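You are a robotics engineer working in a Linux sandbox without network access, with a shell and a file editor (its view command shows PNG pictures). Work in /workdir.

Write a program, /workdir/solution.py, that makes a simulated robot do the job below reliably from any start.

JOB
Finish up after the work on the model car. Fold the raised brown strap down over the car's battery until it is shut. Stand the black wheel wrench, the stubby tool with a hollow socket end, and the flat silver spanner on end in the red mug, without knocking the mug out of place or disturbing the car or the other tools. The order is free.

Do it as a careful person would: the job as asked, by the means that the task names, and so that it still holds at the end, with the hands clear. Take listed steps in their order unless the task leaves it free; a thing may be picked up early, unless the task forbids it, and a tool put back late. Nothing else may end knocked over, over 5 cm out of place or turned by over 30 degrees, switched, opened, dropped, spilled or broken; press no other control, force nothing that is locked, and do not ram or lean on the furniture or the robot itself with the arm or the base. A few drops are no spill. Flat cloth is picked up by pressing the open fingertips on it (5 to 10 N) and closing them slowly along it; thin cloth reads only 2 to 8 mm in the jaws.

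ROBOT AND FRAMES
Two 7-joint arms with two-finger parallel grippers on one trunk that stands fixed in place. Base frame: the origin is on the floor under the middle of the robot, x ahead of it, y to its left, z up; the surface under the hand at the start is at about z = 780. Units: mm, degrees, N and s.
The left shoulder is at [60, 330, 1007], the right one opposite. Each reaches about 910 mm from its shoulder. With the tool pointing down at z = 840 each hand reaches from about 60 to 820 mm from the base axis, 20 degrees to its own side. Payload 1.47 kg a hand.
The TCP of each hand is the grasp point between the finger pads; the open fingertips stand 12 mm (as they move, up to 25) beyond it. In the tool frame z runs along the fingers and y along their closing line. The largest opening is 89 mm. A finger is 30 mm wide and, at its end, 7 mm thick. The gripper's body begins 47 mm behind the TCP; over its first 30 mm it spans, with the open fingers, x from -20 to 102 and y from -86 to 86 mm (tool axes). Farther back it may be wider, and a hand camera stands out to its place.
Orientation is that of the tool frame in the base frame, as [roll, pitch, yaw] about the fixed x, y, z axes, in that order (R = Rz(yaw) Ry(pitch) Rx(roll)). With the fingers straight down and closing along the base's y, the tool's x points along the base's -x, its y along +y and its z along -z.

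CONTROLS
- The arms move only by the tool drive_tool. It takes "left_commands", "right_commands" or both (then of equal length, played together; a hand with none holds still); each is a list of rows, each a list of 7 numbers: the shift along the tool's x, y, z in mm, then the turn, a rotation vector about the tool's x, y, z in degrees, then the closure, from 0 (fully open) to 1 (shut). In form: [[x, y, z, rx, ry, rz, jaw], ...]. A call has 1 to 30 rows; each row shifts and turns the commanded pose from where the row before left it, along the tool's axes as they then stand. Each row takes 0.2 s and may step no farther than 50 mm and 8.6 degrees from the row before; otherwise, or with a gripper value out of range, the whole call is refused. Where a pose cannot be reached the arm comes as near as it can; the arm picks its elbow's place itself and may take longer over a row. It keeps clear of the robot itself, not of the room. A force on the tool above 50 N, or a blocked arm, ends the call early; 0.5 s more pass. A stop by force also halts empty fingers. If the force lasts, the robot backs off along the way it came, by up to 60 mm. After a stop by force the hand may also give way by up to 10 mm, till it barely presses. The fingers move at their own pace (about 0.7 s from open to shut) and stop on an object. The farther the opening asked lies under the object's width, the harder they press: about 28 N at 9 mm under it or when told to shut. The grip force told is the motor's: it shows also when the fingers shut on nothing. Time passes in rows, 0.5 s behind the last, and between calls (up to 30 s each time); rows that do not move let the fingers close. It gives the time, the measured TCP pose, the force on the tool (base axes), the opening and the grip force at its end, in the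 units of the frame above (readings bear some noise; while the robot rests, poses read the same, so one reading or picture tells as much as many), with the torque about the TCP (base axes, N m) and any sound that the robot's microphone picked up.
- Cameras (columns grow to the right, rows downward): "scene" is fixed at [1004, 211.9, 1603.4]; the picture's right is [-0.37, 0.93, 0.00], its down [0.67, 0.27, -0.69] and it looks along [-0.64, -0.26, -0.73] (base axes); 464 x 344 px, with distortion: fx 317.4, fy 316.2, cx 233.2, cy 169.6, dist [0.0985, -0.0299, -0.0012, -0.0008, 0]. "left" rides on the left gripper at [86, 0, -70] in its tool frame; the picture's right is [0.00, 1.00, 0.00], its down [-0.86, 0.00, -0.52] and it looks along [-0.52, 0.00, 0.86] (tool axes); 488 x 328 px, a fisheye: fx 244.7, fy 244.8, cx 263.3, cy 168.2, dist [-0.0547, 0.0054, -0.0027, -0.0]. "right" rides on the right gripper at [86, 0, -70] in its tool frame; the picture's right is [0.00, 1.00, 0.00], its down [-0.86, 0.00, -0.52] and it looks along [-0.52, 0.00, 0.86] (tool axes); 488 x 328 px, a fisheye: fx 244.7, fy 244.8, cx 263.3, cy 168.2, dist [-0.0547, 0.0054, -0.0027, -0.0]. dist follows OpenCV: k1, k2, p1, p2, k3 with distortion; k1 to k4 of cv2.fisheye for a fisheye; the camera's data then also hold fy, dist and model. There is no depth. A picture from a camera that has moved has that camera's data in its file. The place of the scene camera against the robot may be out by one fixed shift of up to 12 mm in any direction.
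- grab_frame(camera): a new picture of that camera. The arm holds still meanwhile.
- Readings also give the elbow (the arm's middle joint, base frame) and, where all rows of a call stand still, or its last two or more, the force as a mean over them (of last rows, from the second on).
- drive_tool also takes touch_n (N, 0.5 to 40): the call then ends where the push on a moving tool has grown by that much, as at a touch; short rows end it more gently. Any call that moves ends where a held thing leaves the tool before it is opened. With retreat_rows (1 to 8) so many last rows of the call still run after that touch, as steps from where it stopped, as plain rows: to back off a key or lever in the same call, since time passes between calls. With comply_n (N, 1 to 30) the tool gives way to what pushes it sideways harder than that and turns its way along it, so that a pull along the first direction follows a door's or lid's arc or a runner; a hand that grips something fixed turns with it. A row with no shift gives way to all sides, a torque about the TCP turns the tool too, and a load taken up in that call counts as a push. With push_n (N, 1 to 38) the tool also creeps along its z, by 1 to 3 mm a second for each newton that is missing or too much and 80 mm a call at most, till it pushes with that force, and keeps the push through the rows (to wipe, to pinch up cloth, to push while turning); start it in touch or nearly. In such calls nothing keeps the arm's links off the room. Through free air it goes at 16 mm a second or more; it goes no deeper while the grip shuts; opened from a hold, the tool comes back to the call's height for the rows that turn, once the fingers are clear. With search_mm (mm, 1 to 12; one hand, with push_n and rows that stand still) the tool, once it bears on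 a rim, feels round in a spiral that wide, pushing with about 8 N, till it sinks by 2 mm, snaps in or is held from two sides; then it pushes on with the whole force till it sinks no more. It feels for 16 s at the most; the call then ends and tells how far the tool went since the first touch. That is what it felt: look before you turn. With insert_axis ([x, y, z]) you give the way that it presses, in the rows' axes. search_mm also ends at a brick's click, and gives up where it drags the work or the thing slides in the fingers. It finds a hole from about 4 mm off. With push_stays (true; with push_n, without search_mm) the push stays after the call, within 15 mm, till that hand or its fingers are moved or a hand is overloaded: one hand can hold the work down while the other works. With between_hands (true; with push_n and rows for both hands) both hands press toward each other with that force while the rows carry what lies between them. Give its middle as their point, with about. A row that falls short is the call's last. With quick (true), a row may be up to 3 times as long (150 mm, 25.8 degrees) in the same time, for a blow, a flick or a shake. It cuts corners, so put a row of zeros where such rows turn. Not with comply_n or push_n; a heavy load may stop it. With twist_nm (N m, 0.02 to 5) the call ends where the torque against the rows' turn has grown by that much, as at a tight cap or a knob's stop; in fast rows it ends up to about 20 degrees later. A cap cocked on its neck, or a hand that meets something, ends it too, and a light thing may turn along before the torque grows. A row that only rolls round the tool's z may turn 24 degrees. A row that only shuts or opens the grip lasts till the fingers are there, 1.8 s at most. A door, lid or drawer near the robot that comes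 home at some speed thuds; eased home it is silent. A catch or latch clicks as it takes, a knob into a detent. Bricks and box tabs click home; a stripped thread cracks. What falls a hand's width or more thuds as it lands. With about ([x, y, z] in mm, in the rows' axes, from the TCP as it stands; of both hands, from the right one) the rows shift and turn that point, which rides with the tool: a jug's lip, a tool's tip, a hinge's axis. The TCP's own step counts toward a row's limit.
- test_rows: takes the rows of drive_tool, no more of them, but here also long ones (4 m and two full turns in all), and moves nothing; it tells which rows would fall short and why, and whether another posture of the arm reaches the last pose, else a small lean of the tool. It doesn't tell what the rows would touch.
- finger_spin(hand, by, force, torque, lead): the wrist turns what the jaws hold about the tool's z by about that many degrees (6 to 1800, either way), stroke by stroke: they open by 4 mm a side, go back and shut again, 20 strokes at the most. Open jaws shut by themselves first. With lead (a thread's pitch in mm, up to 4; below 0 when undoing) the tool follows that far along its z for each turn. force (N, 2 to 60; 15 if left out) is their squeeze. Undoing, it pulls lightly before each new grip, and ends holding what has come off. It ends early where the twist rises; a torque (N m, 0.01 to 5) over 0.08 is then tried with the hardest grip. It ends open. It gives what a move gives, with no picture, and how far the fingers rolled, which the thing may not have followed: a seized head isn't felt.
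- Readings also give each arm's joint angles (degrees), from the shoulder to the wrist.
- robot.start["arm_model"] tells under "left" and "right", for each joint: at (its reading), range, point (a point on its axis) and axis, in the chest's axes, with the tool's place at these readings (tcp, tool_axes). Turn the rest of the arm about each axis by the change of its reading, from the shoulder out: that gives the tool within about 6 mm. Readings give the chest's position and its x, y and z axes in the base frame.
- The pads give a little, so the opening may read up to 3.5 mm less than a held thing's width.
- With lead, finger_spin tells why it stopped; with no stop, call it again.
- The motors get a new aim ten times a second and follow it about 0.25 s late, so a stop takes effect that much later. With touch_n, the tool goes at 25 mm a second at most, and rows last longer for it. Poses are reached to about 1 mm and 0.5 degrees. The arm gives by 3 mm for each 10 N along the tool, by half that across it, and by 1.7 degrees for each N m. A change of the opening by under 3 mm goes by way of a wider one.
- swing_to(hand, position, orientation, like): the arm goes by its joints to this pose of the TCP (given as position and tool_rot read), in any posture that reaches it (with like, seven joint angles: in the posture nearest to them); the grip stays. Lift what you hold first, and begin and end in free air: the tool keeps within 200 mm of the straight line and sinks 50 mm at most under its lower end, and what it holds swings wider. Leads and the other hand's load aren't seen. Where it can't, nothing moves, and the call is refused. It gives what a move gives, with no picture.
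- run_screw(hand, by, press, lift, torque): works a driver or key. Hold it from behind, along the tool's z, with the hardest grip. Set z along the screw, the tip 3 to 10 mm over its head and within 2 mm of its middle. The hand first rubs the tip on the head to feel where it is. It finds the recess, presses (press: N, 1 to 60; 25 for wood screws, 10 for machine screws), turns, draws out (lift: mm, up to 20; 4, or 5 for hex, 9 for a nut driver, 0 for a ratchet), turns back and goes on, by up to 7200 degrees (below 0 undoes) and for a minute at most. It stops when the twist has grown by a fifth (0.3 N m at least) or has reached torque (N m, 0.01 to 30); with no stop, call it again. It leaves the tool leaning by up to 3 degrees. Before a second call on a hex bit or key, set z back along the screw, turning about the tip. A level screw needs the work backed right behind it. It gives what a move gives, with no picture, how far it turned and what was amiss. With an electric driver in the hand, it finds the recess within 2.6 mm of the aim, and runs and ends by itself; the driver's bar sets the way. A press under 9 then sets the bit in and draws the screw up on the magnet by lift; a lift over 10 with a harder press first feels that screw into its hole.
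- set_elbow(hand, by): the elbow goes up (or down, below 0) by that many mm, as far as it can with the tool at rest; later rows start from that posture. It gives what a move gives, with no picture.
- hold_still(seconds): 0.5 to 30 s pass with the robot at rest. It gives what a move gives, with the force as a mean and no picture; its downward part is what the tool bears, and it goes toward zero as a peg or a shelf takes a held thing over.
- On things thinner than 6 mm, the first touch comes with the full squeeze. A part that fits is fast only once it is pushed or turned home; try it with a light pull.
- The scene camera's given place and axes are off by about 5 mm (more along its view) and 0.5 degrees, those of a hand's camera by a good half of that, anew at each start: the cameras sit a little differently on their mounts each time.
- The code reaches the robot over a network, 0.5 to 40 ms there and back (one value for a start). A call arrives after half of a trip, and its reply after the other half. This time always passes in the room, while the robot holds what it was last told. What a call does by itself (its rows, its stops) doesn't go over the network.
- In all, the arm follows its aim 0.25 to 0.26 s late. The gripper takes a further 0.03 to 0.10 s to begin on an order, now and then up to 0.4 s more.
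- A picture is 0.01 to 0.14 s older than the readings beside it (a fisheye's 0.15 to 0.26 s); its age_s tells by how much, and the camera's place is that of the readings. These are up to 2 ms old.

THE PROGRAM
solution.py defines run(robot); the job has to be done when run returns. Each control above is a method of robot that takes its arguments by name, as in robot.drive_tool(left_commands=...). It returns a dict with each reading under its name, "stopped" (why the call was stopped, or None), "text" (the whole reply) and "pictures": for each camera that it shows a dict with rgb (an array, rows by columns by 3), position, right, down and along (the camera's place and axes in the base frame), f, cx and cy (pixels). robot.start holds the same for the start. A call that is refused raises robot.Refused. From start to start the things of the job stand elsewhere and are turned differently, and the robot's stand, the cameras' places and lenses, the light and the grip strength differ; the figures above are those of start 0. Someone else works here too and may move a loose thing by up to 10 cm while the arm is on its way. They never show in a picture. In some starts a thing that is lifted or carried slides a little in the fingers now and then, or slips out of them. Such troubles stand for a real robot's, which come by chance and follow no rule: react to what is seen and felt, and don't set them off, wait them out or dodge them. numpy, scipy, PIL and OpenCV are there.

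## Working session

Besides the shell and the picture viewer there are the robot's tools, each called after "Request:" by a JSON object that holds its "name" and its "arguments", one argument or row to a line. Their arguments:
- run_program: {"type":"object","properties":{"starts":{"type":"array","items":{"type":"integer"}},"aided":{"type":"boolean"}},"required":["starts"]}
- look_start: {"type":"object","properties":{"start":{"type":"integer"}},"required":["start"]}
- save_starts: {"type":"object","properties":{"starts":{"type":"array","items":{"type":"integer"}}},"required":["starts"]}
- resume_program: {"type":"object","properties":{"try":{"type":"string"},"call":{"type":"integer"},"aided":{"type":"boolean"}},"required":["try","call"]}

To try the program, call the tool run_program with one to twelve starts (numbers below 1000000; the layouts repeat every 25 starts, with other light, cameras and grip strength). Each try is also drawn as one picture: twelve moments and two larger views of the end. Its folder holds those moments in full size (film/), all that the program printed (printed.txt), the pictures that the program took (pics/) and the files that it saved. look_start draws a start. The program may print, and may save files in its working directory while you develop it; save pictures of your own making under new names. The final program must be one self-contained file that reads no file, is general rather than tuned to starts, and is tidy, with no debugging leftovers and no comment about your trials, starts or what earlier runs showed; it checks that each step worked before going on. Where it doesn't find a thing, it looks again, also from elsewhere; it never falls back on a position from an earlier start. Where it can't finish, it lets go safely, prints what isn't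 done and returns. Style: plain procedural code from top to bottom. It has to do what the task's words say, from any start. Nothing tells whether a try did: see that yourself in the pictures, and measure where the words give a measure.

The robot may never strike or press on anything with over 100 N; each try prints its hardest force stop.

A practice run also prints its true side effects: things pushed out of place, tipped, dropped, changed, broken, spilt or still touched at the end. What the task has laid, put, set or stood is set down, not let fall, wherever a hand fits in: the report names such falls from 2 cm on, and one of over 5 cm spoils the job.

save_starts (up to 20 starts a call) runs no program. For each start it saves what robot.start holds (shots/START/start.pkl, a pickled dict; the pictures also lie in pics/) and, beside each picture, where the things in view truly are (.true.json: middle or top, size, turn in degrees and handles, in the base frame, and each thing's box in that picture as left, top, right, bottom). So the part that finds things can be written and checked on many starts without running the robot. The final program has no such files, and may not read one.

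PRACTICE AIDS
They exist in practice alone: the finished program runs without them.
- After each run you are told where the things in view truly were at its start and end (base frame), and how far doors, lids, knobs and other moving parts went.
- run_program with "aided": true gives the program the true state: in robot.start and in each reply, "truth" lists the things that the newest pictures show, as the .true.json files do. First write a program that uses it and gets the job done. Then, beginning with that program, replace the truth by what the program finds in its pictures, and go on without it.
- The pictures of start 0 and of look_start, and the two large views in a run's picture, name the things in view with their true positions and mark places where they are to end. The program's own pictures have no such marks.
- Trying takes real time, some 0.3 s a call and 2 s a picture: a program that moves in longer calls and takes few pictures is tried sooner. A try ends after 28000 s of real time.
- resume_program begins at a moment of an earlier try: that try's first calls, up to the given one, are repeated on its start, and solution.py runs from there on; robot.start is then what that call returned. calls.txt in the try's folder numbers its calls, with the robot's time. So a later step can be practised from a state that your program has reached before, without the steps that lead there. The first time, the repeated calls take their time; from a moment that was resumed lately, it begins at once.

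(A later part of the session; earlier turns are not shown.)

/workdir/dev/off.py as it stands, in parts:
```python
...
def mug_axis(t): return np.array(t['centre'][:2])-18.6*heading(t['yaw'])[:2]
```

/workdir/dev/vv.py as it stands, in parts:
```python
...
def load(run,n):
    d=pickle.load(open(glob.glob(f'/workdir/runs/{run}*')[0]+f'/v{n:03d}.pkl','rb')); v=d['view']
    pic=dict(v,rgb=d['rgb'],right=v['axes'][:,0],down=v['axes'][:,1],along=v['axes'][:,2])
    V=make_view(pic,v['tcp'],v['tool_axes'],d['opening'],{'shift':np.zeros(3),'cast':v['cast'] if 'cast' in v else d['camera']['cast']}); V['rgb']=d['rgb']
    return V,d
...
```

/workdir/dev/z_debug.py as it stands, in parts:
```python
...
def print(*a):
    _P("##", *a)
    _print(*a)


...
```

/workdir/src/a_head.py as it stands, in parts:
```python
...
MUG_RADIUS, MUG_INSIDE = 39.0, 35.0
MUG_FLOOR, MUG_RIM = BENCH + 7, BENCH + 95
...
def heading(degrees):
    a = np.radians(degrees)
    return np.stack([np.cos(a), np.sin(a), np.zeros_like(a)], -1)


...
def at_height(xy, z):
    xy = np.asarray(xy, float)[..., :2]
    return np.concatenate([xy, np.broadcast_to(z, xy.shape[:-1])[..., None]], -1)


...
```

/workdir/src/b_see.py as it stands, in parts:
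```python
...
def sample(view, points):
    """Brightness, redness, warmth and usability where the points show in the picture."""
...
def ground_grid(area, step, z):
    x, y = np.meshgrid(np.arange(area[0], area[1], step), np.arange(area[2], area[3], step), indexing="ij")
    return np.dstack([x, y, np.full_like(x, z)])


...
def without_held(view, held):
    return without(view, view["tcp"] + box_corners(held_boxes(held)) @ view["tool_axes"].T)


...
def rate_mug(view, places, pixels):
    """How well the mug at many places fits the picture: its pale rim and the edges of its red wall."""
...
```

```bash
cd /workdir; cat src/b_see.py
```

```text
# ---------------------------------------------------------------- pictures

def project(view, points):
    """Pixel places of base-frame points in a hand camera's fisheye picture."""
    d = (points - view["position"]) @ view["axes"]
    r = np.hypot(d[..., 0], d[..., 1]) + 1e-9
    t, k = np.arctan2(r, d[..., 2]), view["dist"]
    t2 = np.minimum(t * t, 2.5)
    s = t * (1 + t2 * (k[0] + t2 * (k[1] + t2 * (k[2] + t2 * k[3])))) / r
    return np.stack([view["cx"] + view["f"] * s * d[..., 0], view["cy"] + view["fy"] * s * d[..., 1]], -1)


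def make_view(picture, tcp, axes, opening, camera):
    """A picture as planes of brightness, redness and warmth (against the bench's colour) and of usable pixels."""
    view = {key: picture[key] for key in ("f", "fy", "cx", "cy", "dist")}
    view.update(position=picture["position"] + axes @ camera["shift"], tcp=tcp, tool_axes=axes,
                axes=np.column_stack([picture["right"], picture["down"], picture["along"]]))
    rgb = cv2.GaussianBlur(np.asarray(picture["rgb"], np.float32), (0, 0), 0.6)
    rows, cols = np.indices(rgb.shape[:2])
    usable = (np.hypot(cols - view["cx"], rows - view["cy"]) < 1.02 * view["f"]).astype(np.uint8)
    for corners in box_corners(hand_boxes(opening)[:7]):
        outline = cv2.convexHull(project(view, tcp + corners @ axes.T).round().astype(np.int32))
        cv2.fillConvexPoly(usable, outline, 0)
    usable = cv2.erode(usable, np.ones((9, 9), np.uint8))
    r, g, b = np.log(rgb + 12).transpose(2, 0, 1)
    view["planes"] = np.dstack([(r + g + b) / 3, r - g, g - b, usable]).astype(np.float32)
    if "cast" not in camera:
        _, red, warm, seen = sample(view, ground_grid((250.0, 480.0, -450.0, 450.0), 10.0, BENCH))
        camera["cast"] = np.array([np.median(red[seen]), np.median(warm[seen])])
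    view["planes"][..., 1:3] -= camera["cast"]
    return view


def sample(view, points):
    """Brightness, redness, warmth and usability where the points show in the picture."""
    uv = project(view, points).astype(np.float32).reshape(-1, 2)
    padded = np.resize(uv, (-(-len(uv) // 512), 512, 2))
    values = cv2.remap(view["planes"], padded, None, cv2.INTER_LINEAR).reshape(-1, 4)[:len(uv)]
    light, red, warm, usable = np.moveaxis(values.reshape(*points.shape[:-1], 4), -1, 0)
    return light, red, warm, usable > 0.99


def step_across(view, points, normals, pixels):
    """What the planes gain from outside to inside an outline, and where that can be seen."""
    reach = np.linalg.norm(points - view["position"], axis=-1, keepdims=True) * pixels / view["f"]
    inner, outer = sample(view, points - reach * normals), sample(view, points + reach * normals)
    return inner[0] - outer[0], inner[1] - outer[1], inner[2] - outer[2], inner[3] & outer[3]


def soft(value, scale):
    return value / (np.abs(value) + scale)


def seen_mean(values, weights, seen, least):
    """Weighted mean over what is seen; it falls off when less than the least share is seen."""
    return (values * weights * seen).sum(-1) / np.maximum((weights * seen).sum(-1), least * weights.sum(-1))


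def fit_camera(view, opening):
    """How far the camera sits from where the view has it (tool axes), by the edges of the open fingers."""
    w, tip = opening / 2, fingertip(opening) - 3
    edges = (([15, w + 7, tip - 11], [15, w + 7, tip - 1], [0, 1, 0]), ([15, w + 6, tip], [15, w + 3, tip], [0, 0, 1]),
             ([12, w, tip - 1], [-12, w, tip - 1], [0, -1, 0]), ([-14, w, tip - 5], [-14, w, tip - 35], [0, -1, 0]))
    edges = np.concatenate([np.stack([np.linspace(a, b, 8), np.tile(normal, (8, 1))], 1) for a, b, normal in edges])
    points, normals = np.concatenate([edges, edges * [1, -1, 1]]).transpose(1, 0, 2) @ view["tool_axes"].T

    def rate(shifts, pixels):
        moved = view["tcp"] + points - (shifts @ view["tool_axes"].T)[:, None]
        return soft(-step_across(view, moved, normals, pixels)[0], 0.4).mean(1)
    grid = np.array(list(itertools.product(np.arange(-6.0, 6.1, 1.5), repeat=3)))
    rough, _ = climb(lambda shifts: rate(shifts, 2.0), grid[np.argmax(rate(grid, 3.0))], [0.8] * 3, 1)
    return climb(lambda shifts: rate(shifts, 1.3), rough, [0.4] * 3, 2)


def ground_grid(area, step, z):
    x, y = np.meshgrid(np.arange(area[0], area[1], step), np.arange(area[2], area[3], step), indexing="ij")
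    return np.dstack([x, y, np.full_like(x, z)])


def area_round(place, reach):
    return place[0] - reach, place[0] + reach, place[1] - reach, place[1] + reach


def peaks(rates, count, spacing):
    rates, found = rates.copy(), []
    for _ in range(count):
        i, j = np.unravel_index(np.argmax(rates), rates.shape)
        found.append((i, j))
        rates[max(0, i - spacing):i + spacing + 1, max(0, j - spacing):j + spacing + 1] = -np.inf
    return found


# ---------------------------------------------------------------- finding the tools

def tool_outline(name):
    """Rows of [along, across, normal along, normal across, weight] round a tool."""
    profile = WRENCH_PROFILE if name == "wrench" else SPANNER_PROFILE
    along = np.arange(profile[0, 0] + 2.0, profile[-1, 0] - 1, 3.0)
    half = np.interp(along, *profile.T)
    slope = np.interp(along + 0.5, *profile.T) - np.interp(along - 0.5, *profile.T)
    normals = unit(np.c_[-slope, np.ones_like(slope)])
    side = [np.c_[along, half, normals, np.where(np.abs(slope) > 0.4, 2.0, 1.0)]]
    if name == "wrench":
        side.append([[63 * end, across, end, 0, 2] for end in (-1, 1) for across in (1, 3, 5, 7)])
    else:
        for centre, radius, first, last, sign in ((-76.3, 10.6, 50, 180, 1), (-76.3, 7, 10, 180, -1),
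                                                  (73, 14.4, 55, 130, 1), (74, 7, 95, 180, -1)):
            out = heading(np.arange(first, last, 120.0 / radius))[:, :2]
            side.append(np.c_[[centre, 0] + radius * out, sign * out, np.full(len(out), 1.2 if sign > 0 else 0.7)])
    side = np.vstack(side)
    return np.vstack([side, side * [1, -1, 1, -1, 1]])


OUTLINE = {name: tool_outline(name) for name in LENGTH}


def rate_tool(view, name, centre, axis, flat, pixels, least, mug=None):
    """How well the tool fits the picture at many centres and axes; flat is the way its width spans.

    With a mug, what its wall hides is left out.
    """
    along, across, n_along, n_across, weights = OUTLINE[name].T
    axis, flat = axis[:, None], flat[:, None]
    points = centre[:, None] + along[:, None] * axis
    sight = unit(points - view["position"])
    aside = unit(np.cross(axis, sight))
    if name == "wrench":
        depth = np.cross(axis, aside)
        bulge = np.sqrt(np.where(along < 0, 12.7, 10.0) ** 2 - np.minimum(across ** 2, 100)) * (np.abs(n_along) == 1)
        points = points - depth * (bulge * np.sign(along * (sight * axis).sum(-1) * (sight * depth).sum(-1)))[..., None]
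        points = points + across[:, None] * aside
    else:
        face_on = (aside * flat).sum(-1, keepdims=True)
        aside = aside * np.where(face_on < 0, -1, 1)
        points = points + across[:, None] * flat + 2.2 * (1 - face_on ** 2) * n_across[:, None] * aside
    light, red, warm, seen = step_across(view, points, n_along[:, None] * axis + n_across[:, None] * aside, pixels)
    if mug is not None:
        ray = view["position"] - points
        mouth = points + ray * (MUG_RIM - points[..., 2:]) / np.maximum(ray[..., 2:], 1)
        seen &= (points[..., 2] > MUG_RIM + 3) | (np.linalg.norm(mouth[..., :2] - mug, axis=-1) < MUG_INSIDE - 3)
    if name == "wrench":
        gains = soft(-light, 0.3)
    else:
        edge = np.hypot(light, 2 * (red + warm))
        light, red, warm, _ = step_across(view, points, n_across[:, None] * axis - n_along[:, None] * aside, pixels)
        gains = soft(edge, 0.15) - 0.7 * soft(np.hypot(light, 2 * (red + warm)), 0.15)
    opposite = len(weights) // 2
    gains = 0.2 * gains + 0.8 * np.minimum(gains, np.roll(gains, opposite, 1))
    return seen_mean(gains, weights, seen & np.roll(seen, opposite, 1), least)


def pixel_size(view, place):
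    return np.linalg.norm(place - view["position"]) / view["f"]


def colour_suits(view, name, place):
    """1 if the colour within the outline suits the lying tool (black, or bare metal), down to 0 if not."""
    middle = lying_ends(name, place).mean(0) + np.linspace(-55, 55, 23)[:, None, None] * heading(place[2])
    across = np.linspace(-1, 1, 5)[:, None] * heading(place[2] + 90)
    light, red, warm, seen = sample(view, middle + across * (9 if name == "wrench" else 3))
    beside, _, _, beside_seen = sample(view, middle + across[[0, -1]] * 28)
    seen = seen.all(1)
    if seen.sum() < 8 or not beside_seen.any():
        return 0.0
    ground = np.median(beside[beside_seen])
    plain = (np.abs(np.median(red, 1) - 0.05) < 0.3) & (np.abs(np.median(warm, 1)) < 0.38)
    suits = plain & (light.min(1) < ground - 0.4 if name == "wrench" else light.max(1) > ground - 0.8)
    return float(np.clip((suits[seen].mean() - 0.4) / 0.4, 0, 1))


def fit_lying(view, name, guess):
    """Refine the place of a lying tool; gives it with its rating."""
    def rate(rows, pixels):
        return rate_tool(view, name, at_height(rows, guess[3] + AXIS_HEIGHT[name]), heading(rows[:, 2]),
                         heading(rows[:, 2] + 90), pixels, 0.7)
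    wide = max(1.2, 2.5 / pixel_size(view, at_height(guess, guess[3])))
    rough, _ = climb(lambda rows: rate(rows, wide), guess[:3], [2.0, 2.0, 1.5], 1)
    place, rating = climb(lambda rows: rate(rows, 1.2), rough, [1.0, 1.0, 0.7], 2)
    place = np.r_[place, guess[3]]
    return place, rating * colour_suits(view, name, place)


def find_tool(view, name, area, car, level=BENCH):
    """Search an area, but for the car, for a lying tool's outline at every turn; gives its place and a rating."""
    step, margin = 2.5, 38
    grid = ground_grid(np.array(area) + np.array([-1, 1, -1, 1]) * step * margin, step, level + AXIS_HEIGHT[name])
    light, red, warm, seen = sample(view, grid)
    seen = cv2.erode(seen.astype(np.uint8), np.ones((5, 5), np.uint8))
    slopes = [np.gradient(cv2.GaussianBlur(plane, (0, 0), 0.7)) for plane in (light, 2 * (red + warm))]
    if name == "wrench":
        field = (slopes[0][0] + 1j * slopes[0][1]) / (np.hypot(*slopes[0]) + 0.1)
    else:
        field = sum((gx + 1j * gy) ** 2 for gx, gy in slopes) / (sum(gx * gx + gy * gy for gx, gy in slopes) + 0.002)
    shape = [fft.next_fast_len(n) for n in seen.shape]
    spectrum = fft.fft2((field * seen).astype(np.complex64), shape)
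    outline = np.vstack([OUTLINE[name], OUTLINE[name] * [-1, 1, -1, 1, 1]])
    best, turn = np.full(seen.shape, -np.inf), np.zeros(seen.shape)
    for yaw in np.arange(0.0, 180.0, 3.0):
        spin = np.exp(1j * np.radians(yaw))
        cells = (outline[:, 0] + 1j * outline[:, 1]) * spin / step
        normals = ((outline[:, 2] + 1j * outline[:, 3]) * spin) ** (1 if name == "wrench" else 2)
        kernel = np.zeros(shape, np.complex64)
        np.add.at(kernel, (cells.real.round().astype(int), cells.imag.round().astype(int)), normals * outline[:, 4])
        rates = fft.ifft2(spectrum * fft.fft2(kernel).conj()).real[:seen.shape[0], :seen.shape[1]]
        turn[rates > best], best = yaw, np.maximum(best, rates)
    best[:margin] = best[-margin:] = best[:, :margin] = best[:, -margin:] = -np.inf
    if car is not None:
        offset = grid - at_height(car, 0.0)
        best[(offset @ heading(car[2]) > 30) & (np.abs(offset @ heading(car[2] + 90) - WHEELBASE / 2) < 330)] = -np.inf
    found = [fit_lying(view, name, [*grid[i, j, :2], turn[i, j] + flip, level])
             for i, j in peaks(best, 4, 8) for flip in (0, 180)]
    return max(found, key=lambda item: item[1])


def find_clutter(view, name, place):
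    """Spheres for whatever else lies on the bench round a tool."""
    grid = ground_grid(area_round(place, 200), 2.0, BENCH + 8)
    light, red, warm, seen = sample(view, grid)
    differs = np.zeros(seen.shape)
    for plane, offset, weight in ((light, 0.0, 1.0), (red, 2.0, 1.5), (warm, 2.0, 1.5)):
        plane = np.where(seen, plane, np.median(plane[seen]))
        ground = cv2.medianBlur(np.clip((plane + offset) * 45, 0, 255).astype(np.uint8), 41) / 45 - offset
        differs += (weight * (plane - ground)) ** 2
    solid = cv2.morphologyEx((differs > 0.33 ** 2).astype(np.uint8), cv2.MORPH_OPEN, np.ones((5, 5), np.uint8))
    points = grid[::3, ::3][solid[::3, ::3] > 0]
    points = points[segment_distance(points[:, :2], *lying_ends(name, place)[:, :2]) > 21]
    return np.c_[points + 4 * UP, np.full(len(points), 4.0)]


def lying_ends(name, place):
    return at_height(place, place[3] + AXIS_HEIGHT[name]) + np.array([[-0.5], [0.5]]) * LENGTH[name] * heading(place[2])


def held_axis(fit):
    """The way from the fingers to the held tool's free end, in the tool frame."""
    return heading(fit[..., 3])[..., [0, 2, 1]]


def held_ends(held, fit):
    return fit[:3] - np.array([[0.0], [LENGTH[held["name"]]]]) * held_axis(fit)


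def without(view, points):
    """The picture with the pixels that a convex body covers marked as unusable."""
    planes = view["planes"].copy()
    outline = cv2.convexHull(project(view, points.reshape(-1, 3)).round().astype(np.int32))
    planes[..., 3] = cv2.fillConvexPoly(planes[..., 3].copy(), outline, 0)
    return dict(view, planes=planes)


def without_held(view, held):
    return without(view, view["tcp"] + box_corners(held_boxes(held)) @ view["tool_axes"].T)


def without_wrench(view, ends):
    return without(view, ends[:, None] + 15 * heading(np.arange(0, 360, 30.0)) + [[[0, 0, 0]], [[0, 0, 4]]])


def rate_held(view, held, fits, pixels):
    name, axis = held["name"], held_axis(fits) @ view["tool_axes"].T
    centre = view["tcp"] + fits[:, :3] @ view["tool_axes"].T - axis * LENGTH[name] / 2
    return rate_tool(view, name, centre, held["end"] * axis, np.tile(view["tool_axes"][:, 1], (len(fits), 1)), pixels, 0.5)


def fit_held(view, held, slides, turns):
    """Measure how the tool sits in the fingers, trying slides along its axis and turns about the grip."""
    last, grip = held["fit"], held["grip"]
    reach = (last[:3] - grip) @ held_axis(last)
    sight = unit(last[:3] - CAMERA)
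    ways = np.array([[sight[2], 0, -sight[0], 0], [*sight, 0], [0, 1, 0, 0], [0, 0, 0, 1]])

    def rate(rows, pixels):
        fits = last + rows @ ways
        off_grip = np.linalg.norm(np.cross(held_axis(fits), fits[:, :3] - grip), axis=1)
        return (rate_held(view, held, fits, pixels) - 0.01 * (off_grip / 2.5) ** 2
                - 0.015 * np.log1p((rows / [6, 4, 1, 3]) ** 2).sum(1))
    tried = np.array([[0, 0, 0, last[3] + turn] for turn in turns])
    tried = np.vstack([np.c_[grip + (reach + slide) * held_axis(tried), tried[:, 3]] for slide in slides])
    rows = (tried - last) @ ways.T
    found = []
    for k in np.argsort(-rate(rows, 3.5))[:3]:
        rough, _ = climb(lambda r: rate(r, 2.5), rows[k], [1.0, 2.5, 0.6, 1.5], 1)
        found.append(climb(lambda r: rate(r, 1.5), rough, [0.5, 1.2, 0.3, 0.7], 1))
    best, rating = max(found, key=lambda item: item[1])
    return last + best @ ways, rating


def fit_standing(views, name, mug):
    """Find a tool that stands in the mug; gives its foot and top, and a rating."""
    room = MUG_INSIDE - AXIS_HEIGHT[name] + 2

    def line(rows):
        foot = at_height(mug + rows[:, :2], MUG_FLOOR + 2)
        return foot, unit(at_height(mug + rows[:, 2:4], MUG_RIM) - foot)

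    def rate(rows, end, roll, pixels):
        foot, axis = line(rows)
        flat = unit(np.cross(axis, heading(roll)))
        rates = [rate_tool(view, name, foot + axis * LENGTH[name] / 2, end * axis, flat, pixels, 0.55, mug)
                 for view in views]
        outside = np.maximum(np.linalg.norm(rows.reshape(-1, 2, 2), axis=2) - room, 0).sum(1)
        return np.mean(rates, 0) - 0.03 * outside
    ring = heading(np.arange(0, 360, 12.0))[:, :2] * (room - 4)
    spots = np.vstack([[[0, 0]], ring[::5] / 2, ring[::3]])
    rows = np.array([[*foot, *mouth] for foot in spots for mouth in np.vstack([ring, spots[:7]])])
    kinds = [(end, roll) for end in (1, -1) for roll in ((0.0,) if name == "wrench" else (0.0, 45.0, 90.0, 135.0))]
    rates = np.array([rate(rows, *kind, 3.5) for kind in kinds])
    found = []
    for k in np.argsort(-rates.max(1))[:3]:
        rough, _ = climb(lambda r: rate(r, *kinds[k], 2.5), rows[np.argmax(rates[k])], [4.0, 4.0, 2.0, 2.0], 1)
        found.append(climb(lambda r: rate(r, *kinds[k], 1.3), rough, [2.0, 2.0, 1.0, 1.0], 1))
    best, rating = max(found, key=lambda item: item[1])
    foot, axis = line(best[None])
    return np.vstack([foot, foot + axis * (LENGTH[name] - 2)]), rating


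# ---------------------------------------------------------------- finding the mug

def rate_mug(view, places, pixels):
    """How well the mug at many places fits the picture: its pale rim and the edges of its red wall."""
    centre = at_height(places, 0.0)[:, None]
    offset = at_height(view["position"], 0.0) - centre
    distance = np.linalg.norm(offset, axis=-1)
    angles = np.arange(-175.0, 180.0, 10.0)
    out, along = heading(bearing(offset) + angles), heading(bearing(offset) + angles + 90)
    rim = centre + (MUG_RIM - 1) * UP + (MUG_RADIUS - 2.3) * out
    reach = np.linalg.norm(rim - view["position"], axis=-1, keepdims=True)
    normals = unit(np.cross(along, view["position"] - rim))
    pixel, half = reach * pixels / view["f"], 1 + 1.3 * np.abs((normals * out).sum(-1, keepdims=True))
    inner, middle, fringe, outer, beyond = (sample(view, rim + normals * shift) for shift in (
        -half - pixel, 0.0, half, half + pixel, half + 2 * pixel))
    facing = distance * np.cos(np.radians(angles)) - MUG_RADIUS
    walled = facing * (MUG_RIM - BENCH) / reach[..., 0] > 2.5 * pixel[..., 0]
    seen = inner[3] & middle[3] & beyond[3]
    cream = np.clip(2 - np.hypot(inner[1] - 0.15, inner[2] - 0.2) / 0.15, 0, 1)
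    ridge = cream * (soft(middle[0] - inner[0], 0.1) + soft(middle[0] - outer[0], 0.1)) / 2
    red = np.where(walled, soft(outer[1] - inner[1], 0.2), soft(fringe[1] - beyond[1], 0.12))

    graze = np.degrees(np.arccos(MUG_RADIUS / np.maximum(distance, MUG_RADIUS)))
    sides = heading(bearing(offset) + graze * np.repeat([-1, 1], 7))
    heights = np.tile(np.linspace(BENCH + 12, MUG_RIM - 8, 7), 2)[:, None] * UP
    points = np.concatenate([centre + (BENCH + 2) * UP + (MUG_RADIUS - 1) * out, centre + MUG_RADIUS * sides + heights], 1)
    _, wall, _, wall_seen = step_across(view, points, np.concatenate([unit(out - UP), sides], 1), pixels)
    weights = np.concatenate([np.ones(seen.shape), 0.5 * walled,
                              np.clip(3 * distance / reach.mean(1) - 0.8, 0, 1.5) * np.ones(14)], 1)
    return seen_mean(np.concatenate([(ridge + red) / 2, soft(wall, 0.3)], 1), weights,
                     np.concatenate([seen, wall_seen], 1), 0.45)


def fit_mug(view, guess):
    wide = max(1.5, 3.0 / pixel_size(view, at_height(guess, MUG_RIM)))
    rough, _ = climb(lambda rows: rate_mug(view, rows, wide), guess[:2], [3.0, 3.0], 2)
    return climb(lambda rows: rate_mug(view, rows, 1.5), rough, [1.0, 1.0], 3)


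def find_mug(view, area):
    """Search an area for the mug; gives the place of its axis and a rating."""
    grid = ground_grid(area, 5.0, MUG_RIM)
    near_red = np.zeros(grid.shape[:2], np.uint8)
    for drop in (0, 45):
        _, red, _, seen = sample(view, grid - drop * UP)
        near_red |= (red > 0.45) & seen
    near_red = cv2.dilate(near_red, np.ones((25, 25), np.uint8)) > 0
    rates = np.full(near_red.shape, -1.0)
    if near_red.any():
        wide = max(2.0, 3.5 / pixel_size(view, grid[near_red].mean(0)))
        rates[near_red] = rate_mug(view, grid[near_red], wide)
    return max((fit_mug(view, grid[i, j]) for i, j in peaks(rates, 3, 3)), key=lambda item: item[1])


def handle_free(view, mug):
    """For each of HANDLE_WAYS, whether the picture shows that the mug's handle does not point that way."""
    points = at_height(mug, 0.0) + heading(HANDLE_WAYS)[:, None] * HANDLE_ARC[:, :1] + HANDLE_ARC[:, 1:] * UP
    sight = unit(points - view["position"])
    aside = unit(np.cross(sight, UP))
    _, red, _, seen = sample(view, points + np.array([-7, 0, 7])[:, None, None, None] * aside)
    wall = at_height(mug, 0.0) + np.linspace(BENCH, MUG_RIM, 6)[:, None, None, None] * UP - view["position"]
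    hidden = (np.linalg.norm(np.cross(wall, sight), axis=-1) < MUG_RADIUS + 2).any(0)
    return (seen.all(0) & ~hidden & (red.max(0) < 0.3)).sum(1) >= 2


# ---------------------------------------------------------------- finding the car and its strap

def rate_wheel(view, places, yaw):
    """How well a white rim in a black tyre, facing the robot, fits the picture at many places."""
    angles = np.radians(np.arange(0, 360, 15.0))[:, None]
    out = np.cos(angles) * heading(np.asarray(yaw, float) + 90)[..., None, :] + np.sin(angles) * UP
    centre = at_height(places, AXLE_HEIGHT)[..., None, :]
    hub, spokes, rim, tyre = (sample(view, centre + radius * out) for radius in (4, 28, 40, 50))
    gain = (soft(rim[0] - tyre[0], 0.6) + 0.5 * soft(spokes[0] - tyre[0], 0.6) + 0.3 * soft(spokes[0] - hub[0], 0.6)
            - np.abs(rim[1] - 0.12) - np.abs(rim[2] - 0.12)) / 1.8
    return seen_mean(gain, np.ones(len(angles)), rim[3] & tyre[3] & spokes[3] & hub[3], 0.9)


def fit_car(views, guess):
    def rate(cars):
        wheels = on_car(cars, [[0, 0, 0], [0, WHEELBASE, 0]])
        rates = np.array([rate_wheel(view, wheels, cars[:, 2:]) for view in views])
        return rates.max(0).mean(1) + 0.3 * np.maximum(rates, 0).sum((0, 2))
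    car, _ = climb(rate, guess, [3.0, 3.0, 0.8], 4)
    wheels = on_car(car, [[0, 0, 0], [0, WHEELBASE, 0]])
    return car, float(np.max([rate_wheel(view, wheels, car[2]) for view in views], 0).min())


def find_car(views):
    """Find the car by its two near wheels; gives [x, y, yaw] and a rating."""
    step = 6.0
    grid = ground_grid((420.0, 900.0, -560.0, 640.0), step, AXLE_HEIGHT)
    rates = np.max([rate_wheel(view, grid, 0.0) for view in views], 0)
    front = cv2.dilate(rates, np.ones((3, 3), np.uint8))
    found = []
    for yaw in np.arange(-40.0, 41.0, 2.0):
        shift = np.round(WHEELBASE * heading(yaw + 90)[:2] / step).astype(int)
        pairs = rates + np.roll(front, -shift, (0, 1))
        i, j = np.unravel_index(np.argmax(pairs), pairs.shape)
        found.append((pairs[i, j], [*grid[i, j, :2], yaw]))
    return fit_car(views, max(found)[1])


def strap_point(angle, radius, above=0.0):
    """A point of the strap in the car's frame: so far from the hinge and so far over its middle plane."""
    c, s = np.cos(np.radians(angle)), np.sin(np.radians(angle))
    return HINGE + np.stack(np.broadcast_arrays(0.0, radius * c - above * s, radius * s + above * c), -1)


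def rate_strap(view, cars, angles):
    """How well a brown bar, at many car places and strap angles, fits the picture."""
    def brown(points):
        _, red, warm, seen = sample(view, points)
        return np.clip(np.minimum(warm - 0.1, 0.9 - red) / 0.3, 0, 1) * np.clip((red - 0.12) / 0.15, 0, 1), seen
    line = on_car(cars, strap_point(angles[:, None], np.linspace(12, STRAP_LENGTH - 6, 24), 1.0))
    across = heading(cars[:, 2])[:, None]
    normal = unit(np.cross(line[:, -1:] - line[:, :1], line - view["position"]))
    half = 9 * np.abs((normal * across).sum(-1, keepdims=True)) + 1
    pixel = np.linalg.norm(line - view["position"], axis=-1, keepdims=True) / view["f"]
    inside = [brown(line + k * half * normal) for k in (-0.7, 0, 0.7)]
    outside = [brown(line + k * (half + 1.5 * pixel) * normal)[0] for k in (-1, 1)]
    gain = sum(value for value, _ in inside) / 3 - sum(outside) / 2
    beyond, seen = brown(line[:, -1] + 12 * unit(line[:, -1] - line[:, 0]))
    return seen_mean(gain, np.ones(24), inside[1][1], 0.8) - 0.05 * beyond * seen


def fit_strap(views, car):
    """Refine the car's place by its strap; gives the car, the strap's angle and a rating."""
    def rate(rows):
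        cars = np.c_[rows[:, :2], np.full(len(rows), car[2])]
        drift = np.linalg.norm(rows[:, :2] - car[:2], axis=1)
        return np.mean([rate_strap(view, cars, rows[:, 2]) for view in views], 0) - 0.1 * (drift / 12) ** 2
    grid = np.array(list(itertools.product(range(-9, 10, 3), range(-9, 10, 3), range(0, 104, 2)))) + [*car[:2], 0]
    best, rating = climb(rate, grid[np.argmax(rate(grid))], [1.5, 1.5, 1.0], 2)
    return np.r_[best[:2], car[2]], best[2], rating
```

```bash
cd /workdir; ls runs; ./L 011_start13 | grep -n "fell short\|STOP\|##" | head -30; ./L 011_start13 | sed -n 1,200p | grep -B6 -A3 -m2 "fell short" | cut -c1-170
```

```text
002_start1
004_start0
005_start0
006_start0
007_start1
007_start2
007_start3
008_start0
008_start1
008_start2
009_start0
009_start13
009_start2
009_start5
010_start13
011_start13
011_start3
011_start4
011_start6
011_start7
011_start8
35:[ 36    83s] ## Wrench: the wrench must be shifted to where it can be gripped near its end
40:[ 43    98s] ## Recovering: the left arm fell short of its way
41:[ 44    99s] ## Recovering: the left arm fell short of its way
42:[ 45   100s] ## Recovering: the left arm fell short of its way
43:[ 46   100s] ## Recovering: the left arm fell short of its way
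44:[ 47   101s] ## Looking from elsewhere: the left arm fell short of its way
45:[ 48   102s] ## Looking from elsewhere: the left arm fell short of its way
46:[ 49   103s] ## Looking from elsewhere: the left arm fell short of its way
47:[ 50   104s] ## Looking from elsewhere: the left arm fell short of its way
48:[ 51   104s] ## Looking from elsewhere: the left arm fell short of its way
49:[ 52   105s] ## Looking from elsewhere: the left arm fell short of its way
50:[ 52   105s] ## Wrench: no hand gets to where it should look from
51:[ 53   106s] ## Recovering: the left arm fell short of its way
52:[ 54   107s] ## Recovering: the left arm fell short of its way
53:[ 55   107s] ## Recovering: the left arm fell short of its way
54:[ 56   108s] ## Recovering: the left arm fell short of its way
55:[ 57   109s] ## Looking from elsewhere: the left arm fell short of its way
56:[ 58   110s] ## Looking from elsewhere: the left arm fell short of its way
57:[ 59   111s] ## Looking from elsewhere: the left arm fell short of its way
58:[ 60   111s] ## Looking from elsewhere: the left arm fell short of its way
59:[ 61   112s] ## Looking from elsewhere: the left arm fell short of its way
60:[ 62   113s] ## Looking from elsewhere: the left arm fell short of its way
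61:[ 62   113s] ## Wrench: no hand gets to where it should look from
62:[ 63   114s] ## Recovering: the left arm fell short of its way
63:[ 64   114s] ## Recovering: the left arm fell short of its way
64:[ 65   115s] ## Recovering: the left arm fell short of its way
65:[ 66   116s] ## Recovering: the left arm fell short of its way
66:[ 67   117s] ## Looking from elsewhere: the left arm fell short of its way
67:[ 68   118s] ## Looking from elsewhere: the left arm fell short of its way
68:[ 69   119s] ## Looking from elsewhere: the left arm fell short of its way
[ 36    83s] drive left -> [ 209.  -191.5  925.5   86.2    0. ]  F [-0.3, -0.9, -1.4] op 25.9
[ 36    83s] ## Wrench: the wrench must be shifted to where it can be gripped near its end
[ 38    87s] drive left -> [ 371.3 -296.6  904.9   41.2    0. ]  F [0.9, 0.0, -0.8] op 25.9
[ 39    88s] drive left -> [ 371.3 -296.6  849.9   41.2    0. ]  F [-0.5, -0.1, -0.8] op 25.6
[ 40    94s] drive left -> [ 371.3 -296.6  805.8   41.2    0. ] told [ 371.3 -296.6  780.    41.2    0. ] TOUCH F [0.0, -0.2, 0.0] op 25.6
[ 42    96s] drive left -> [ 371.3 -296.6  835.8   41.2    0. ]  F [0.2, -0.6, -0.8] op 39.6
[ 43    98s] ## Recovering: the left arm fell short of its way
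[ 44    99s] ## Recovering: the left arm fell short of its way
[ 45   100s] ## Recovering: the left arm fell short of its way
[ 46   100s] ## Recovering: the left arm fell short of its way
[ 47   101s] ## Looking from elsewhere: the left arm fell short of its way
```

```bash
cd /workdir; ./L 011_start13 | sed -n '18,36p;70,140p' | grep -v "Looking from\|Recovering" | cut -c1-170
```

```text
[ 16    44s] swing right -> [ 636.8  -71.5 1102.7  180.    -8. ] q [  26.2   29.2   -1.    56.9   -3.2   86.5 -154.6]
[ 19    47s] swing right -> [ 511.9   88.5 1116.2  180.   -32. ] q [  48.7   10.7    2.3   88.7  -28.2   62.2 -119.6]
[ 21    48s] swing right -> [ 546.8    8.5 1102.7  180.    -8. ] q [  35.6   19.3    1.4   71.4   -5.1   82.9 -143. ]
[ 22    48s]   strap car [600.8 -78.1  -0.1] angle 1.0 r=0.73 err [-0.2 -2.3  0. ] now -0.0 0.3s
[ 22    48s]   grip left end -1 fit [48.   0.  11.9  0. ] open 46.0 merit 4.3 stand False 2.0s
[ 23    57s] swing right -> [ 360. -660. 1180.  190.    0.] q [-28.9  -2.3 -18.2  84.2  -0.7  97.8 122.8]
[ 24    60s] swing left -> [ 206.1 -194.5 1064.9   85.8    0. ] q [ 89.9  14.  -18.3  84.1   4.4  82.6 157.4]
[ 25    60s]   v7 find wrench [ 206.5 -205.5  266.2  780. ] r=0.72 err [-2.5  0.5] 0.2 0.8s
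[ 25    60s]   v7 mug [ 337. -114.] r=0.64 err [-1.7  0.3] 0.2s
[ 25    60s]   grip left end -1 fit [48.   0.  11.9  0. ] open 36.0 merit 1.5 stand False 2.3s
[ 28    66s] drive left -> [ 207.5 -190.5  954.9   86.2    0. ]  F [0.8, -0.4, 0.6] op 35.5
[ 29    66s]   v8 find wrench [ 208.  -206.5  266.2  780. ] r=0.72 err [-1.  -0.5] 0.2 0.8s
[ 31    76s] drive left -> [ 209.  -191.5  810.9   86.2    0. ]  F [0.1, 0.6, 0.7] op 35.5
[ 32    78s] drive left -> [ 209.  -191.5  804.7   86.2    0. ] told [ 209.  -191.5  794.9  446.2    0. ] TOUCH F [-0.3, 0.3, 0.0] op 35.5
[ 33    79s] drive left -> [ 209.  -191.5  805.5   86.2    0. ]  F [-0.1, 0.6, 0.2] op 35.5
[ 35    81s] drive left -> [ 209.  -191.5  825.5   86.2    0. ]  F [1.1, 0.5, -1.3] op 25.9
[ 36    83s] drive left -> [ 209.  -191.5  925.5   86.2    0. ]  F [-0.3, -0.9, -1.4] op 25.9
[ 36    83s] ## Wrench: the wrench must be shifted to where it can be gripped near its end
[ 38    87s] drive left -> [ 371.3 -296.6  904.9   41.2    0. ]  F [0.9, 0.0, -0.8] op 25.9
[ 72   121s] ## Wrench: no hand gets to where it should look from
[ 77   126s] swing left -> [ 378.9 -253.4 1083.6  -22.    12. ] q [64.8 35.8 -1.1 50.5 -7.5 84.7 41.9]
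[ 79   127s]   v9 find wrench [ 357.9 -305.9  221.7  780. ] r=0.66 err [-0.1  0.1] -0.4 0.6s
[ 79   127s]   grip left end 1 fit [73.4  0.  94.9 45. ] open 46.0 merit 5.3 stand True 1.4s
[ 80   133s] swing left -> [ 399.7 -268.8 1068.2  221.6   45. ] q [ 42.5  50.7   8.5  37.6  38.4  92.1 -89. ]
[ 81   133s]   v10 find wrench [ 356.9 -306.9  221.7  780. ] r=0.73 err [-1.1 -0.9] -0.4 0.5s
[ 81   133s]   v10 mug [ 338.2 -111.8] r=0.03 err [-0.4  2.5] 0.2s
[ 81   133s]   grip left end 1 fit [73.4  0.  94.9 45. ] open 46.0 merit 5.3 stand True 1.5s
[ 84   138s] drive left -> [ 398.7 -269.8  878.2  221.6   45. ]  F [-0.4, 0.3, -1.3] op 45.6
[ 85   138s]   v11 find wrench [ 358.4 -304.9  221.7  780. ] r=0.72 err [0.4 1.1] -0.4 0.5s
[ 86   141s] drive left -> [ 400.2 -267.8  840.2  221.6   45. ]  F [-0.8, 0.5, -0.5] op 45.6
[ 87   141s]   v12 find wrench [ 358.9 -305.9  221.7  780. ] r=0.67 err [0.9 0.1] -0.4 0.5s
[ 88   143s] drive left -> [ 400.7 -268.8  814.2  221.6   45. ]  F [-0.5, 0.2, 0.6] op 45.6
[ 89   147s] drive left -> [ 400.7 -268.8  807.1  221.6   45. ] told [ 400.7 -268.8  798.2  221.6   45. ] TOUCH F [-0.4, 0.2, 0.3] op 45.6
[ 90   148s] drive left -> [ 400.7 -268.8  808.9  221.6   45. ]  F [-0.1, -0.5, -0.6] op 45.6
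[ 92   149s]   v13 held wrench d=[-0.2  0.9 -0.7 -0.7] reach 111 r=0.72 err(tool) [-0.5  0.3 -1.5] tilt 4 true(tool) [28.6  0.6 51.7] 0.3s
[ 93   150s] drive left -> [ 400.7 -268.8  828.9  221.6   45. ]  F [0.5, 0.1, -1.2] op 26.2
[ 94   152s] drive left -> [ 400.7 -268.8  928.9  221.6   45. ]  F [-0.3, -0.6, -1.5] op 26.2
[ 97   160s] drive left -> [ 408.4 -190.4 1000.7   60.   -10. ]  F [0.7, -0.2, -0.9] op 26.2
[ 98   160s]   v14 held wrench d=[-1.7  1.2 -3.  -0.7] reach 108 r=0.65 err(tool) [-2.3  0.3 -4.5] tilt 55 true(tool) [28.4  0.9 51.9] 0.4s
[ 98   160s]   v14 mug [ 336.  -114.2] r=0.53 err [-2.7  0. ] 0.2s
[ 98   160s]   spot [ -8. -14.] lean 0 worth 4.0
[100   164s] drive left -> [ 342.8 -100.1 1009.9   60.   -45.7]  F [0.0, 0.2, -0.6] op 26.2
[101   164s]   v15 held wrench d=[ 0.5  1.9 10.   1.4] reach 116 r=0.27 err(tool) [-0.8  2.4  5.4] tilt 91 true(tool) [28.5  0.7 50.9] 0.8s
[101   164s]   v15 held wrench d=[ 0.6 -0.3 -1.4  0.4] reach 108 r=0.25 err(tool) [-1.5  0.2 -5.2] tilt 91 true(tool) [28.5  0.7 50.9] 0.8s
[101   164s] ## Wrench: it cannot be seen how the wrench sits in the fingers
[102   166s] drive left -> [ 342.8 -100.1 1020.7   60.   -45.7]  F [-0.3, 0.2, -2.3] op 26.2
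[105   175s] drive left -> [ 399.6 -272.4  908.7  221.6   44.3]  F [0.8, -0.3, -1.3] op 26.2
[106   176s] drive left -> [ 399.6 -272.4  853.7  221.6   44.3]  F [-0.1, -0.2, -0.9] op 26.2
[107   181s] drive left -> [ 399.6 -272.4  809.7  221.6   44.3] told [ 399.6 -272.4  780.   221.6   44.3] TOUCH F [0.1, -0.7, 0.2] op 26.2
[109   184s] drive left -> [ 399.6 -272.4  839.7  221.6   44.3]  F [-0.2, 0.2, 0.2] op 40.0
[110   186s] drive left -> [ 399.6 -272.4 1075.   221.6   44.3]  F [0.1, -0.7, -0.1] op 40.0
[111   191s] swing left -> [ 360.  660. 1180.  170.    0.] q [-37.6  -2.3  -9.9  84.2  -0.3  97.9 122.4]
[112   192s] swing right -> [ 336.2 -329.2 1083.6  220.    12. ] q [ -2.2 -30.8   6.2 124.8  -4.1  95.6 142.8]
[113   192s]   v16 find wrench [ 361.5 -310.7  220.8  780. ] r=0.74 err [ 3.5 -0.7] -0.1 0.7s
[113   192s]   grip right end 1 fit [73.4  0.  94.9 45. ] open 46.0 merit 5.1 stand True 2.2s
[114   197s] swing right -> [ 403.9 -274.1 1068.2  220.9   45. ] q [ 53.1  10.6 -35.8  93.6 -13.3 118.7 152.6]
[115   197s]   v17 find wrench [ 360.  -310.2  221.2  780. ] r=0.71 err [ 2.  -0.2] 0.2 0.7s
[115   197s]   v17 mug [ 338.  -115.2] r=0.06 err [-0.7 -1. ] 0.2s
[115   197s]   grip left end 1 fit [73.4  0.  94.9 45. ] open 46.0 merit 5.3 stand True 1.6s
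[116   203s] swing right -> [ 360. -660. 1180.  190.    0.] q [-46.6  -1.9  -1.2  83.7   0.1  98.3 122.2]
[117   208s] swing left -> [ 402.2 -273.3 1068.2  221.2   45. ] q [ 37.8  57.3  29.8  29.1  20.1  92.6 -83. ]
[119   209s]   v18 find wrench [ 358.  -310.2  220.8  780. ] r=0.73 err [ 0.  -0.2] -0.1 0.6s
[119   209s]   v18 mug [ 222.5 -217.2] r=0.02 err [-116.2 -103. ] 0.1s
[119   209s]   grip left end 1 fit [73.4  0.  94.9 45. ] open 46.0 merit 5.3 stand True 1.4s
[122   214s] drive left -> [ 400.4 -273.6  878.2  220.9   45. ]  F [0.4, 0.1, 0.9] op 45.7
[123   214s]   v19 find wrench [ 359.5 -310.7  221.5  780. ] r=0.71 err [ 1.5 -0.7] 0.5 0.5s
[124   216s] drive left -> [ 401.4 -273.6  840.2  221.5   45. ]  F [0.1, 0.2, 0.5] op 45.7
[125   216s]   v20 find wrench [ 359.  -308.7  221.2  780. ] r=0.70 err [1.  1.3] 0.2 0.7s
[126   219s] drive left -> [ 401.2 -271.8  814.2  221.2   45. ]  F [0.1, -0.6, -0.2] op 45.7
[127   222s] drive left -> [ 401.2 -271.8  807.3  221.2   45. ] told [ 401.2 -271.8  798.2  221.2   45. ] TOUCH F [-0.1, 0.1, 0.9] op 45.7
[128   223s] drive left -> [ 401.2 -271.8  809.2  221.2   45. ]  F [-0.3, 0.3, 0.1] op 45.7
[130   224s]   v21 held wrench d=[ 1.7 -0.9 -2.3 -0.7] reach 112 r=0.69 err(tool) [-0.8 -0.4 -4.3] tilt 4 true(tool) [30.8 -0.5 52.9] 0.5s
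[131   226s] drive left -> [ 401.2 -271.8  829.2  221.2   45. ]  F [0.2, -0.4, -0.9] op 25.9
[132   228s] drive left -> [ 401.2 -271.8  929.2  221.2   45. ]  F [-0.2, 0.8, -2.3] op 25.9
[135   237s] drive left -> [ 407.3 -190.7 1000.8   60.   -10. ]  F [0.0, 0.0, -0.2] op 25.9
[136   237s]   v22 held wrench d=[ 0.4  0.3 -1.  -0.7] reach 111 r=0.72 err(tool) [-2.3  1.2 -3.2] tilt 55 true(tool) [30.7 -0.9 52.8] 0.5s
[136   237s]   v22 mug [ 334.5 -116.5] r=0.50 err [-4.2 -2.2] 0.2s
[136   237s]   spot [ -8. -14.] lean 0 worth 4.7
[138   240s] drive left -> [ 342.1 -103.4 1013.6   60.   -45. ]  F [-0.8, 0.4, -0.4] op 25.9
[139   240s]   v23 held wrench d=[ 1.  -0.6  0.9 -0.1] reach 113 r=0.36 err(tool) [-1.  -0.6 -1.7] tilt 90 true(tool) [30.5  0.  52.7] 0.8s
[140   243s] drive left -> [ 342.1 -103.4 1001.6   60.   -45. ]  F [0.8, -0.2, -0.5] op 25.9
[141   243s]   v24 held wrench d=[ 0.5 -0.6  0.9  0.1] reach 113 r=0.33 err(tool) [-0.9 -0.  -1.9] tilt 90 true(tool) [30.  -0.6 52.8] 0.7s
[141   243s]   v24 held wrench d=[ 0.3 -0.6  0.9  0.5] reach 112 r=0.33 err(tool) [-0.8 -0.  -2.2] tilt 90 true(tool) [30.  -0.6 52.8] 0.7s
```

```bash
cd /workdir/dev; cat t14.py; cat off.py; cat vv.py | head -40
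```

```text
from vv import *
import re
ims=[]
for f in sorted(glob.glob('/workdir/runs/00[89]*/v*.pkl')):
    run=f.split('/')[3]; n=int(f[-7:-4]); d=pickle.load(open(f,'rb'))
    if not d['held']: continue
    v=d['view']; foot=v['tcp']+v['tool_axes']@d['held']['fit'][:3]; m=mug_axis(d['truth']['mug'])
    if np.linalg.norm(foot[:2]-m)>35 or foot[2]>MUG_RIM+12: continue
    V,d=load(run,n); W=without_held(V,d['held'])
    near=ground_grid((-4,5,-4,5),2.0,0).reshape(-1,3)[:,:2]
    r=rate_mug(W,m+near,2.0).max()
    off=[max(rate_mug(W,m+R*heading(a)[:2]+near,2.0).max() for a in np.arange(0,360,20.)) for R in (15,25,40,60,90)]
    print(run,n,d['held']['name'][0],int(foot[2]),int(d['held']['fit'][3]),'%.2f'%r,' '.join('%.2f'%o for o in off))
    if (run,n) in (('009_start0',19),('009_start5',14),('009_start0',15),('009_start5',13)):
        im=base(V,1.3); im[cv2.resize(W['planes'][...,3],im.shape[1::-1])<.5]//=2; draw_mug(im,V,m,(0,255,0),1.3); ims.append(im)
V,d=load('009_start0',15); im=base(V,1.3); draw_held(im,V,d['held'],d['held']['fit'],(255,255,0),1.3); ims.append(im)
sheet(ims,2)
import pickle,json,numpy as np,cv2,time,glob,os
from scipy.spatial.transform import Rotation
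G={}
for f in sorted(glob.glob('/workdir/src/[a-z]_*.py')): exec(compile(open(f).read(),f,'exec'),G)
globals().update(G)
np.set_printoptions(precision=1,suppress=True,linewidth=170)
def start_views(s):
    d=pickle.load(open(f'/workdir/shots/{s}/start.pkl','rb')); th={}
    for c in('scene','left','right'):
        for t in json.load(open(f'/workdir/shots/{s}/pics/000_{c}.true.json'))['things']: th[t['name']]=t
    V={h:make_view(d['pictures'][h],np.array(d[h+'_position']),Rotation.from_euler('xyz',d[h+'_tool_rot'],degrees=True).as_matrix(),d[h+'_opening'],{'shift':np.zeros(3)}) for h in HANDS}
    for h in HANDS: V[h]['rgb']=d['pictures'][h]['rgb']
    return d,V,th
def mug_axis(t): return np.array(t['centre'][:2])-18.6*heading(t['yaw'])[:2]
from off import *
import sys
def load(run,n):
    d=pickle.load(open(glob.glob(f'/workdir/runs/{run}*')[0]+f'/v{n:03d}.pkl','rb')); v=d['view']
    pic=dict(v,rgb=d['rgb'],right=v['axes'][:,0],down=v['axes'][:,1],along=v['axes'][:,2])
    V=make_view(pic,v['tcp'],v['tool_axes'],d['opening'],{'shift':np.zeros(3),'cast':v['cast'] if 'cast' in v else d['camera']['cast']}); V['rgb']=d['rgb']
    return V,d
def draw(im,V,pts,col,S,closed=False,dots=False):
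    uv=(project(V,np.asarray(pts,float))+.5)*S-.5
    if dots:
        for p in uv: cv2.circle(im,tuple(np.round(p).astype(int).tolist()),1,col,-1)
    else: cv2.polylines(im,[np.round(uv*8).astype(np.int32)],closed,col,1,cv2.LINE_AA,3)
def base(V,S=2,gain=True):
    im=np.asarray(V['rgb']).astype(np.float32)
    if gain: im=255*(im/255)**0.7
    return cv2.resize(im.astype(np.uint8),None,fx=S,fy=S,interpolation=cv2.INTER_CUBIC)
def draw_mug(im,V,c,col,S):
    a=heading(np.arange(0,360,10.))
    draw(im,V,at_height(c,MUG_RIM)+MUG_RADIUS*a,col,S,True,True); draw(im,V,at_height(c,MUG_RIM)+MUG_INSIDE*a,col,S,True,True)
def draw_tool(im,V,name,centre,axis,flat,col,S):
    o=OUTLINE[name]; p=centre+o[:,:1]*axis
    if name=='wrench': flat=unit(np.cross(axis,unit(p-V['position'])))
    draw(im,V,p+o[:,1:2]*flat,col,S,dots=True)
def draw_held(im,V,held,fit,col,S):
    tip,ax=fit[:3],held_axis(fit); R=V['tool_axes']
    draw_tool(im,V,held['name'],V['tcp']+R@(tip-ax*LENGTH[held['name']]/2),held['end']*R@ax,R[:,1],col,S)
def sheet(ims,cols,out='/workdir/view/a.png'):
    while len(ims)%cols: ims.append(np.zeros_like(ims[0]))
    cv2.imwrite(out,np.vstack([np.hstack(ims[i:i+cols]) for i in range(0,len(ims),cols)])[...,::-1])
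if __name__=='__main__':
    run=sys.argv[1]; S=float(sys.argv[2]); ims=[]
    for n in map(int,sys.argv[3:]):
        V,d=load(run,n); im=base(V,S)
        if d['scene']['mug'] is not None and os.environ.get('O','1')=='1': draw_mug(im,V,mug_axis(d['truth']['mug']) if 'mug' in d['truth'] else d['scene']['mug'],(0,255,0),S)
        if d['held'] and os.environ.get('O','1')=='1': draw_held(im,V,d['held'],d['held']['fit'],(255,255,0),S)
        cv2.putText(im,str(n),(5,20),0,.7,(255,255,0),2); ims.append(im)
    sheet(ims,2 if S>1.2 else 3)
```

```bash
cd /workdir/dev; cat > t15.py <<'E'
from vv import *
for f in sorted(glob.glob('/workdir/runs/0[01][189]*/v*.pkl')):
    run=f.split('/')[3]; n=int(f[-7:-4]); d=pickle.load(open(f,'rb'))
    if not d['held'] or 'mug' not in d['truth']: continue
    v=d['view']; foot=v['tcp']+v['tool_axes']@d['held']['fit'][:3]; m=mug_axis(d['truth']['mug'])
    if np.linalg.norm(foot[:2]-m)>35 or foot[2]>MUG_RIM+12: continue
    V,d=load(run,n); W=without_held(V,d['held'])
    near=ground_grid((-4,5,-4,5),2.0,0).reshape(-1,3)[:,:2]
    r=rate_mug(W,m+near,2.0).max()
    share=sample(W,at_height(m,MUG_RIM)+(MUG_RADIUS+3)*heading(np.arange(0,360,10.)))[3].mean()
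    print(run,n,d['held']['name'][0],int(foot[2]),int(d['held']['fit'][3]),'%.2f share %.2f'%(r,share))
E
python3 t15.py | sort -k8 -n | awk '{print}' | head -70
```

```text
011_start7 13 w 882 21 0.17 share 0.42
009_start5 17 w 883 21 0.28 share 0.44
011_start7 22 w 882 21 0.13 share 0.44
008_start2 24 s 883 45 0.31 share 0.47
009_start5 13 w 882 21 0.29 share 0.47
011_start7 16 w 882 21 0.11 share 0.47
011_start7 19 w 882 21 0.12 share 0.47
008_start0 52 s 882 45 0.40 share 0.50
008_start0 60 s 882 44 0.45 share 0.50
008_start2 36 s 882 44 0.35 share 0.53
009_start0 18 w 882 20 0.28 share 0.53
009_start0 22 w 883 25 0.36 share 0.53
008_start0 64 s 883 44 0.47 share 0.56
008_start0 56 s 883 44 0.46 share 0.58
008_start1 13 w 881 48 0.37 share 0.58
009_start13 14 s 881 45 0.51 share 0.58
011_start13 31 s 882 46 0.48 share 0.61
011_start3 13 w 883 45 0.57 share 0.61
008_start0 13 w 883 45 0.48 share 0.64
011_start13 44 w 831 45 0.59 share 0.67
008_start1 26 s 832 43 0.56 share 0.69
009_start0 34 s 831 42 0.58 share 0.69
011_start13 24 w 881 45 0.44 share 0.69
011_start6 25 s 831 45 0.58 share 0.69
011_start7 45 s 830 45 0.47 share 0.69
011_start8 34 s 831 45 0.51 share 0.69
009_start2 29 s 831 47 0.53 share 0.72
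009_start5 33 s 831 44 0.53 share 0.72
011_start3 25 s 831 45 0.63 share 0.72
011_start4 32 s 831 37 0.45 share 0.72
011_start7 33 w 883 45 0.56 share 0.72
011_start8 18 w 831 45 0.48 share 0.72
009_start0 19 w 831 20 0.26 share 0.75
009_start0 23 w 832 25 0.39 share 0.75
009_start13 15 s 831 45 0.62 share 0.75
009_start2 13 w 882 47 0.53 share 0.75
009_start2 14 w 830 47 0.42 share 0.75
009_start5 14 w 831 21 0.35 share 0.75
009_start5 18 w 832 21 0.41 share 0.75
011_start13 32 s 832 45 0.51 share 0.75
011_start3 14 w 830 45 0.58 share 0.75
011_start4 14 w 830 47 0.45 share 0.75
011_start6 14 w 829 48 0.60 share 0.75
011_start7 34 w 831 45 0.45 share 0.75
011_start8 17 w 882 45 0.59 share 0.75
008_start0 14 w 830 45 0.48 share 0.78
008_start1 25 s 882 43 0.65 share 0.81
008_start2 37 s 832 44 0.44 share 0.81
009_start2 28 s 883 48 0.58 share 0.81
009_start5 32 s 881 44 0.54 share 0.81
011_start13 43 w 882 45 0.60 share 0.81
011_start3 24 s 882 45 0.63 share 0.81
011_start4 31 s 882 37 0.57 share 0.81
011_start6 24 s 881 45 0.52 share 0.81
011_start7 44 s 883 45 0.51 share 0.81
011_start8 33 s 881 45 0.56 share 0.81
008_start0 53 s 830 45 0.52 share 0.83
008_start0 57 s 833 44 0.53 share 0.83
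008_start0 61 s 832 44 0.52 share 0.83
009_start0 33 s 881 42 0.65 share 0.83
011_start4 13 w 883 47 0.53 share 0.83
011_start6 13 w 883 48 0.62 share 0.83
008_start0 65 s 832 44 0.55 share 0.86
008_start1 14 w 831 48 0.38 share 0.86
```

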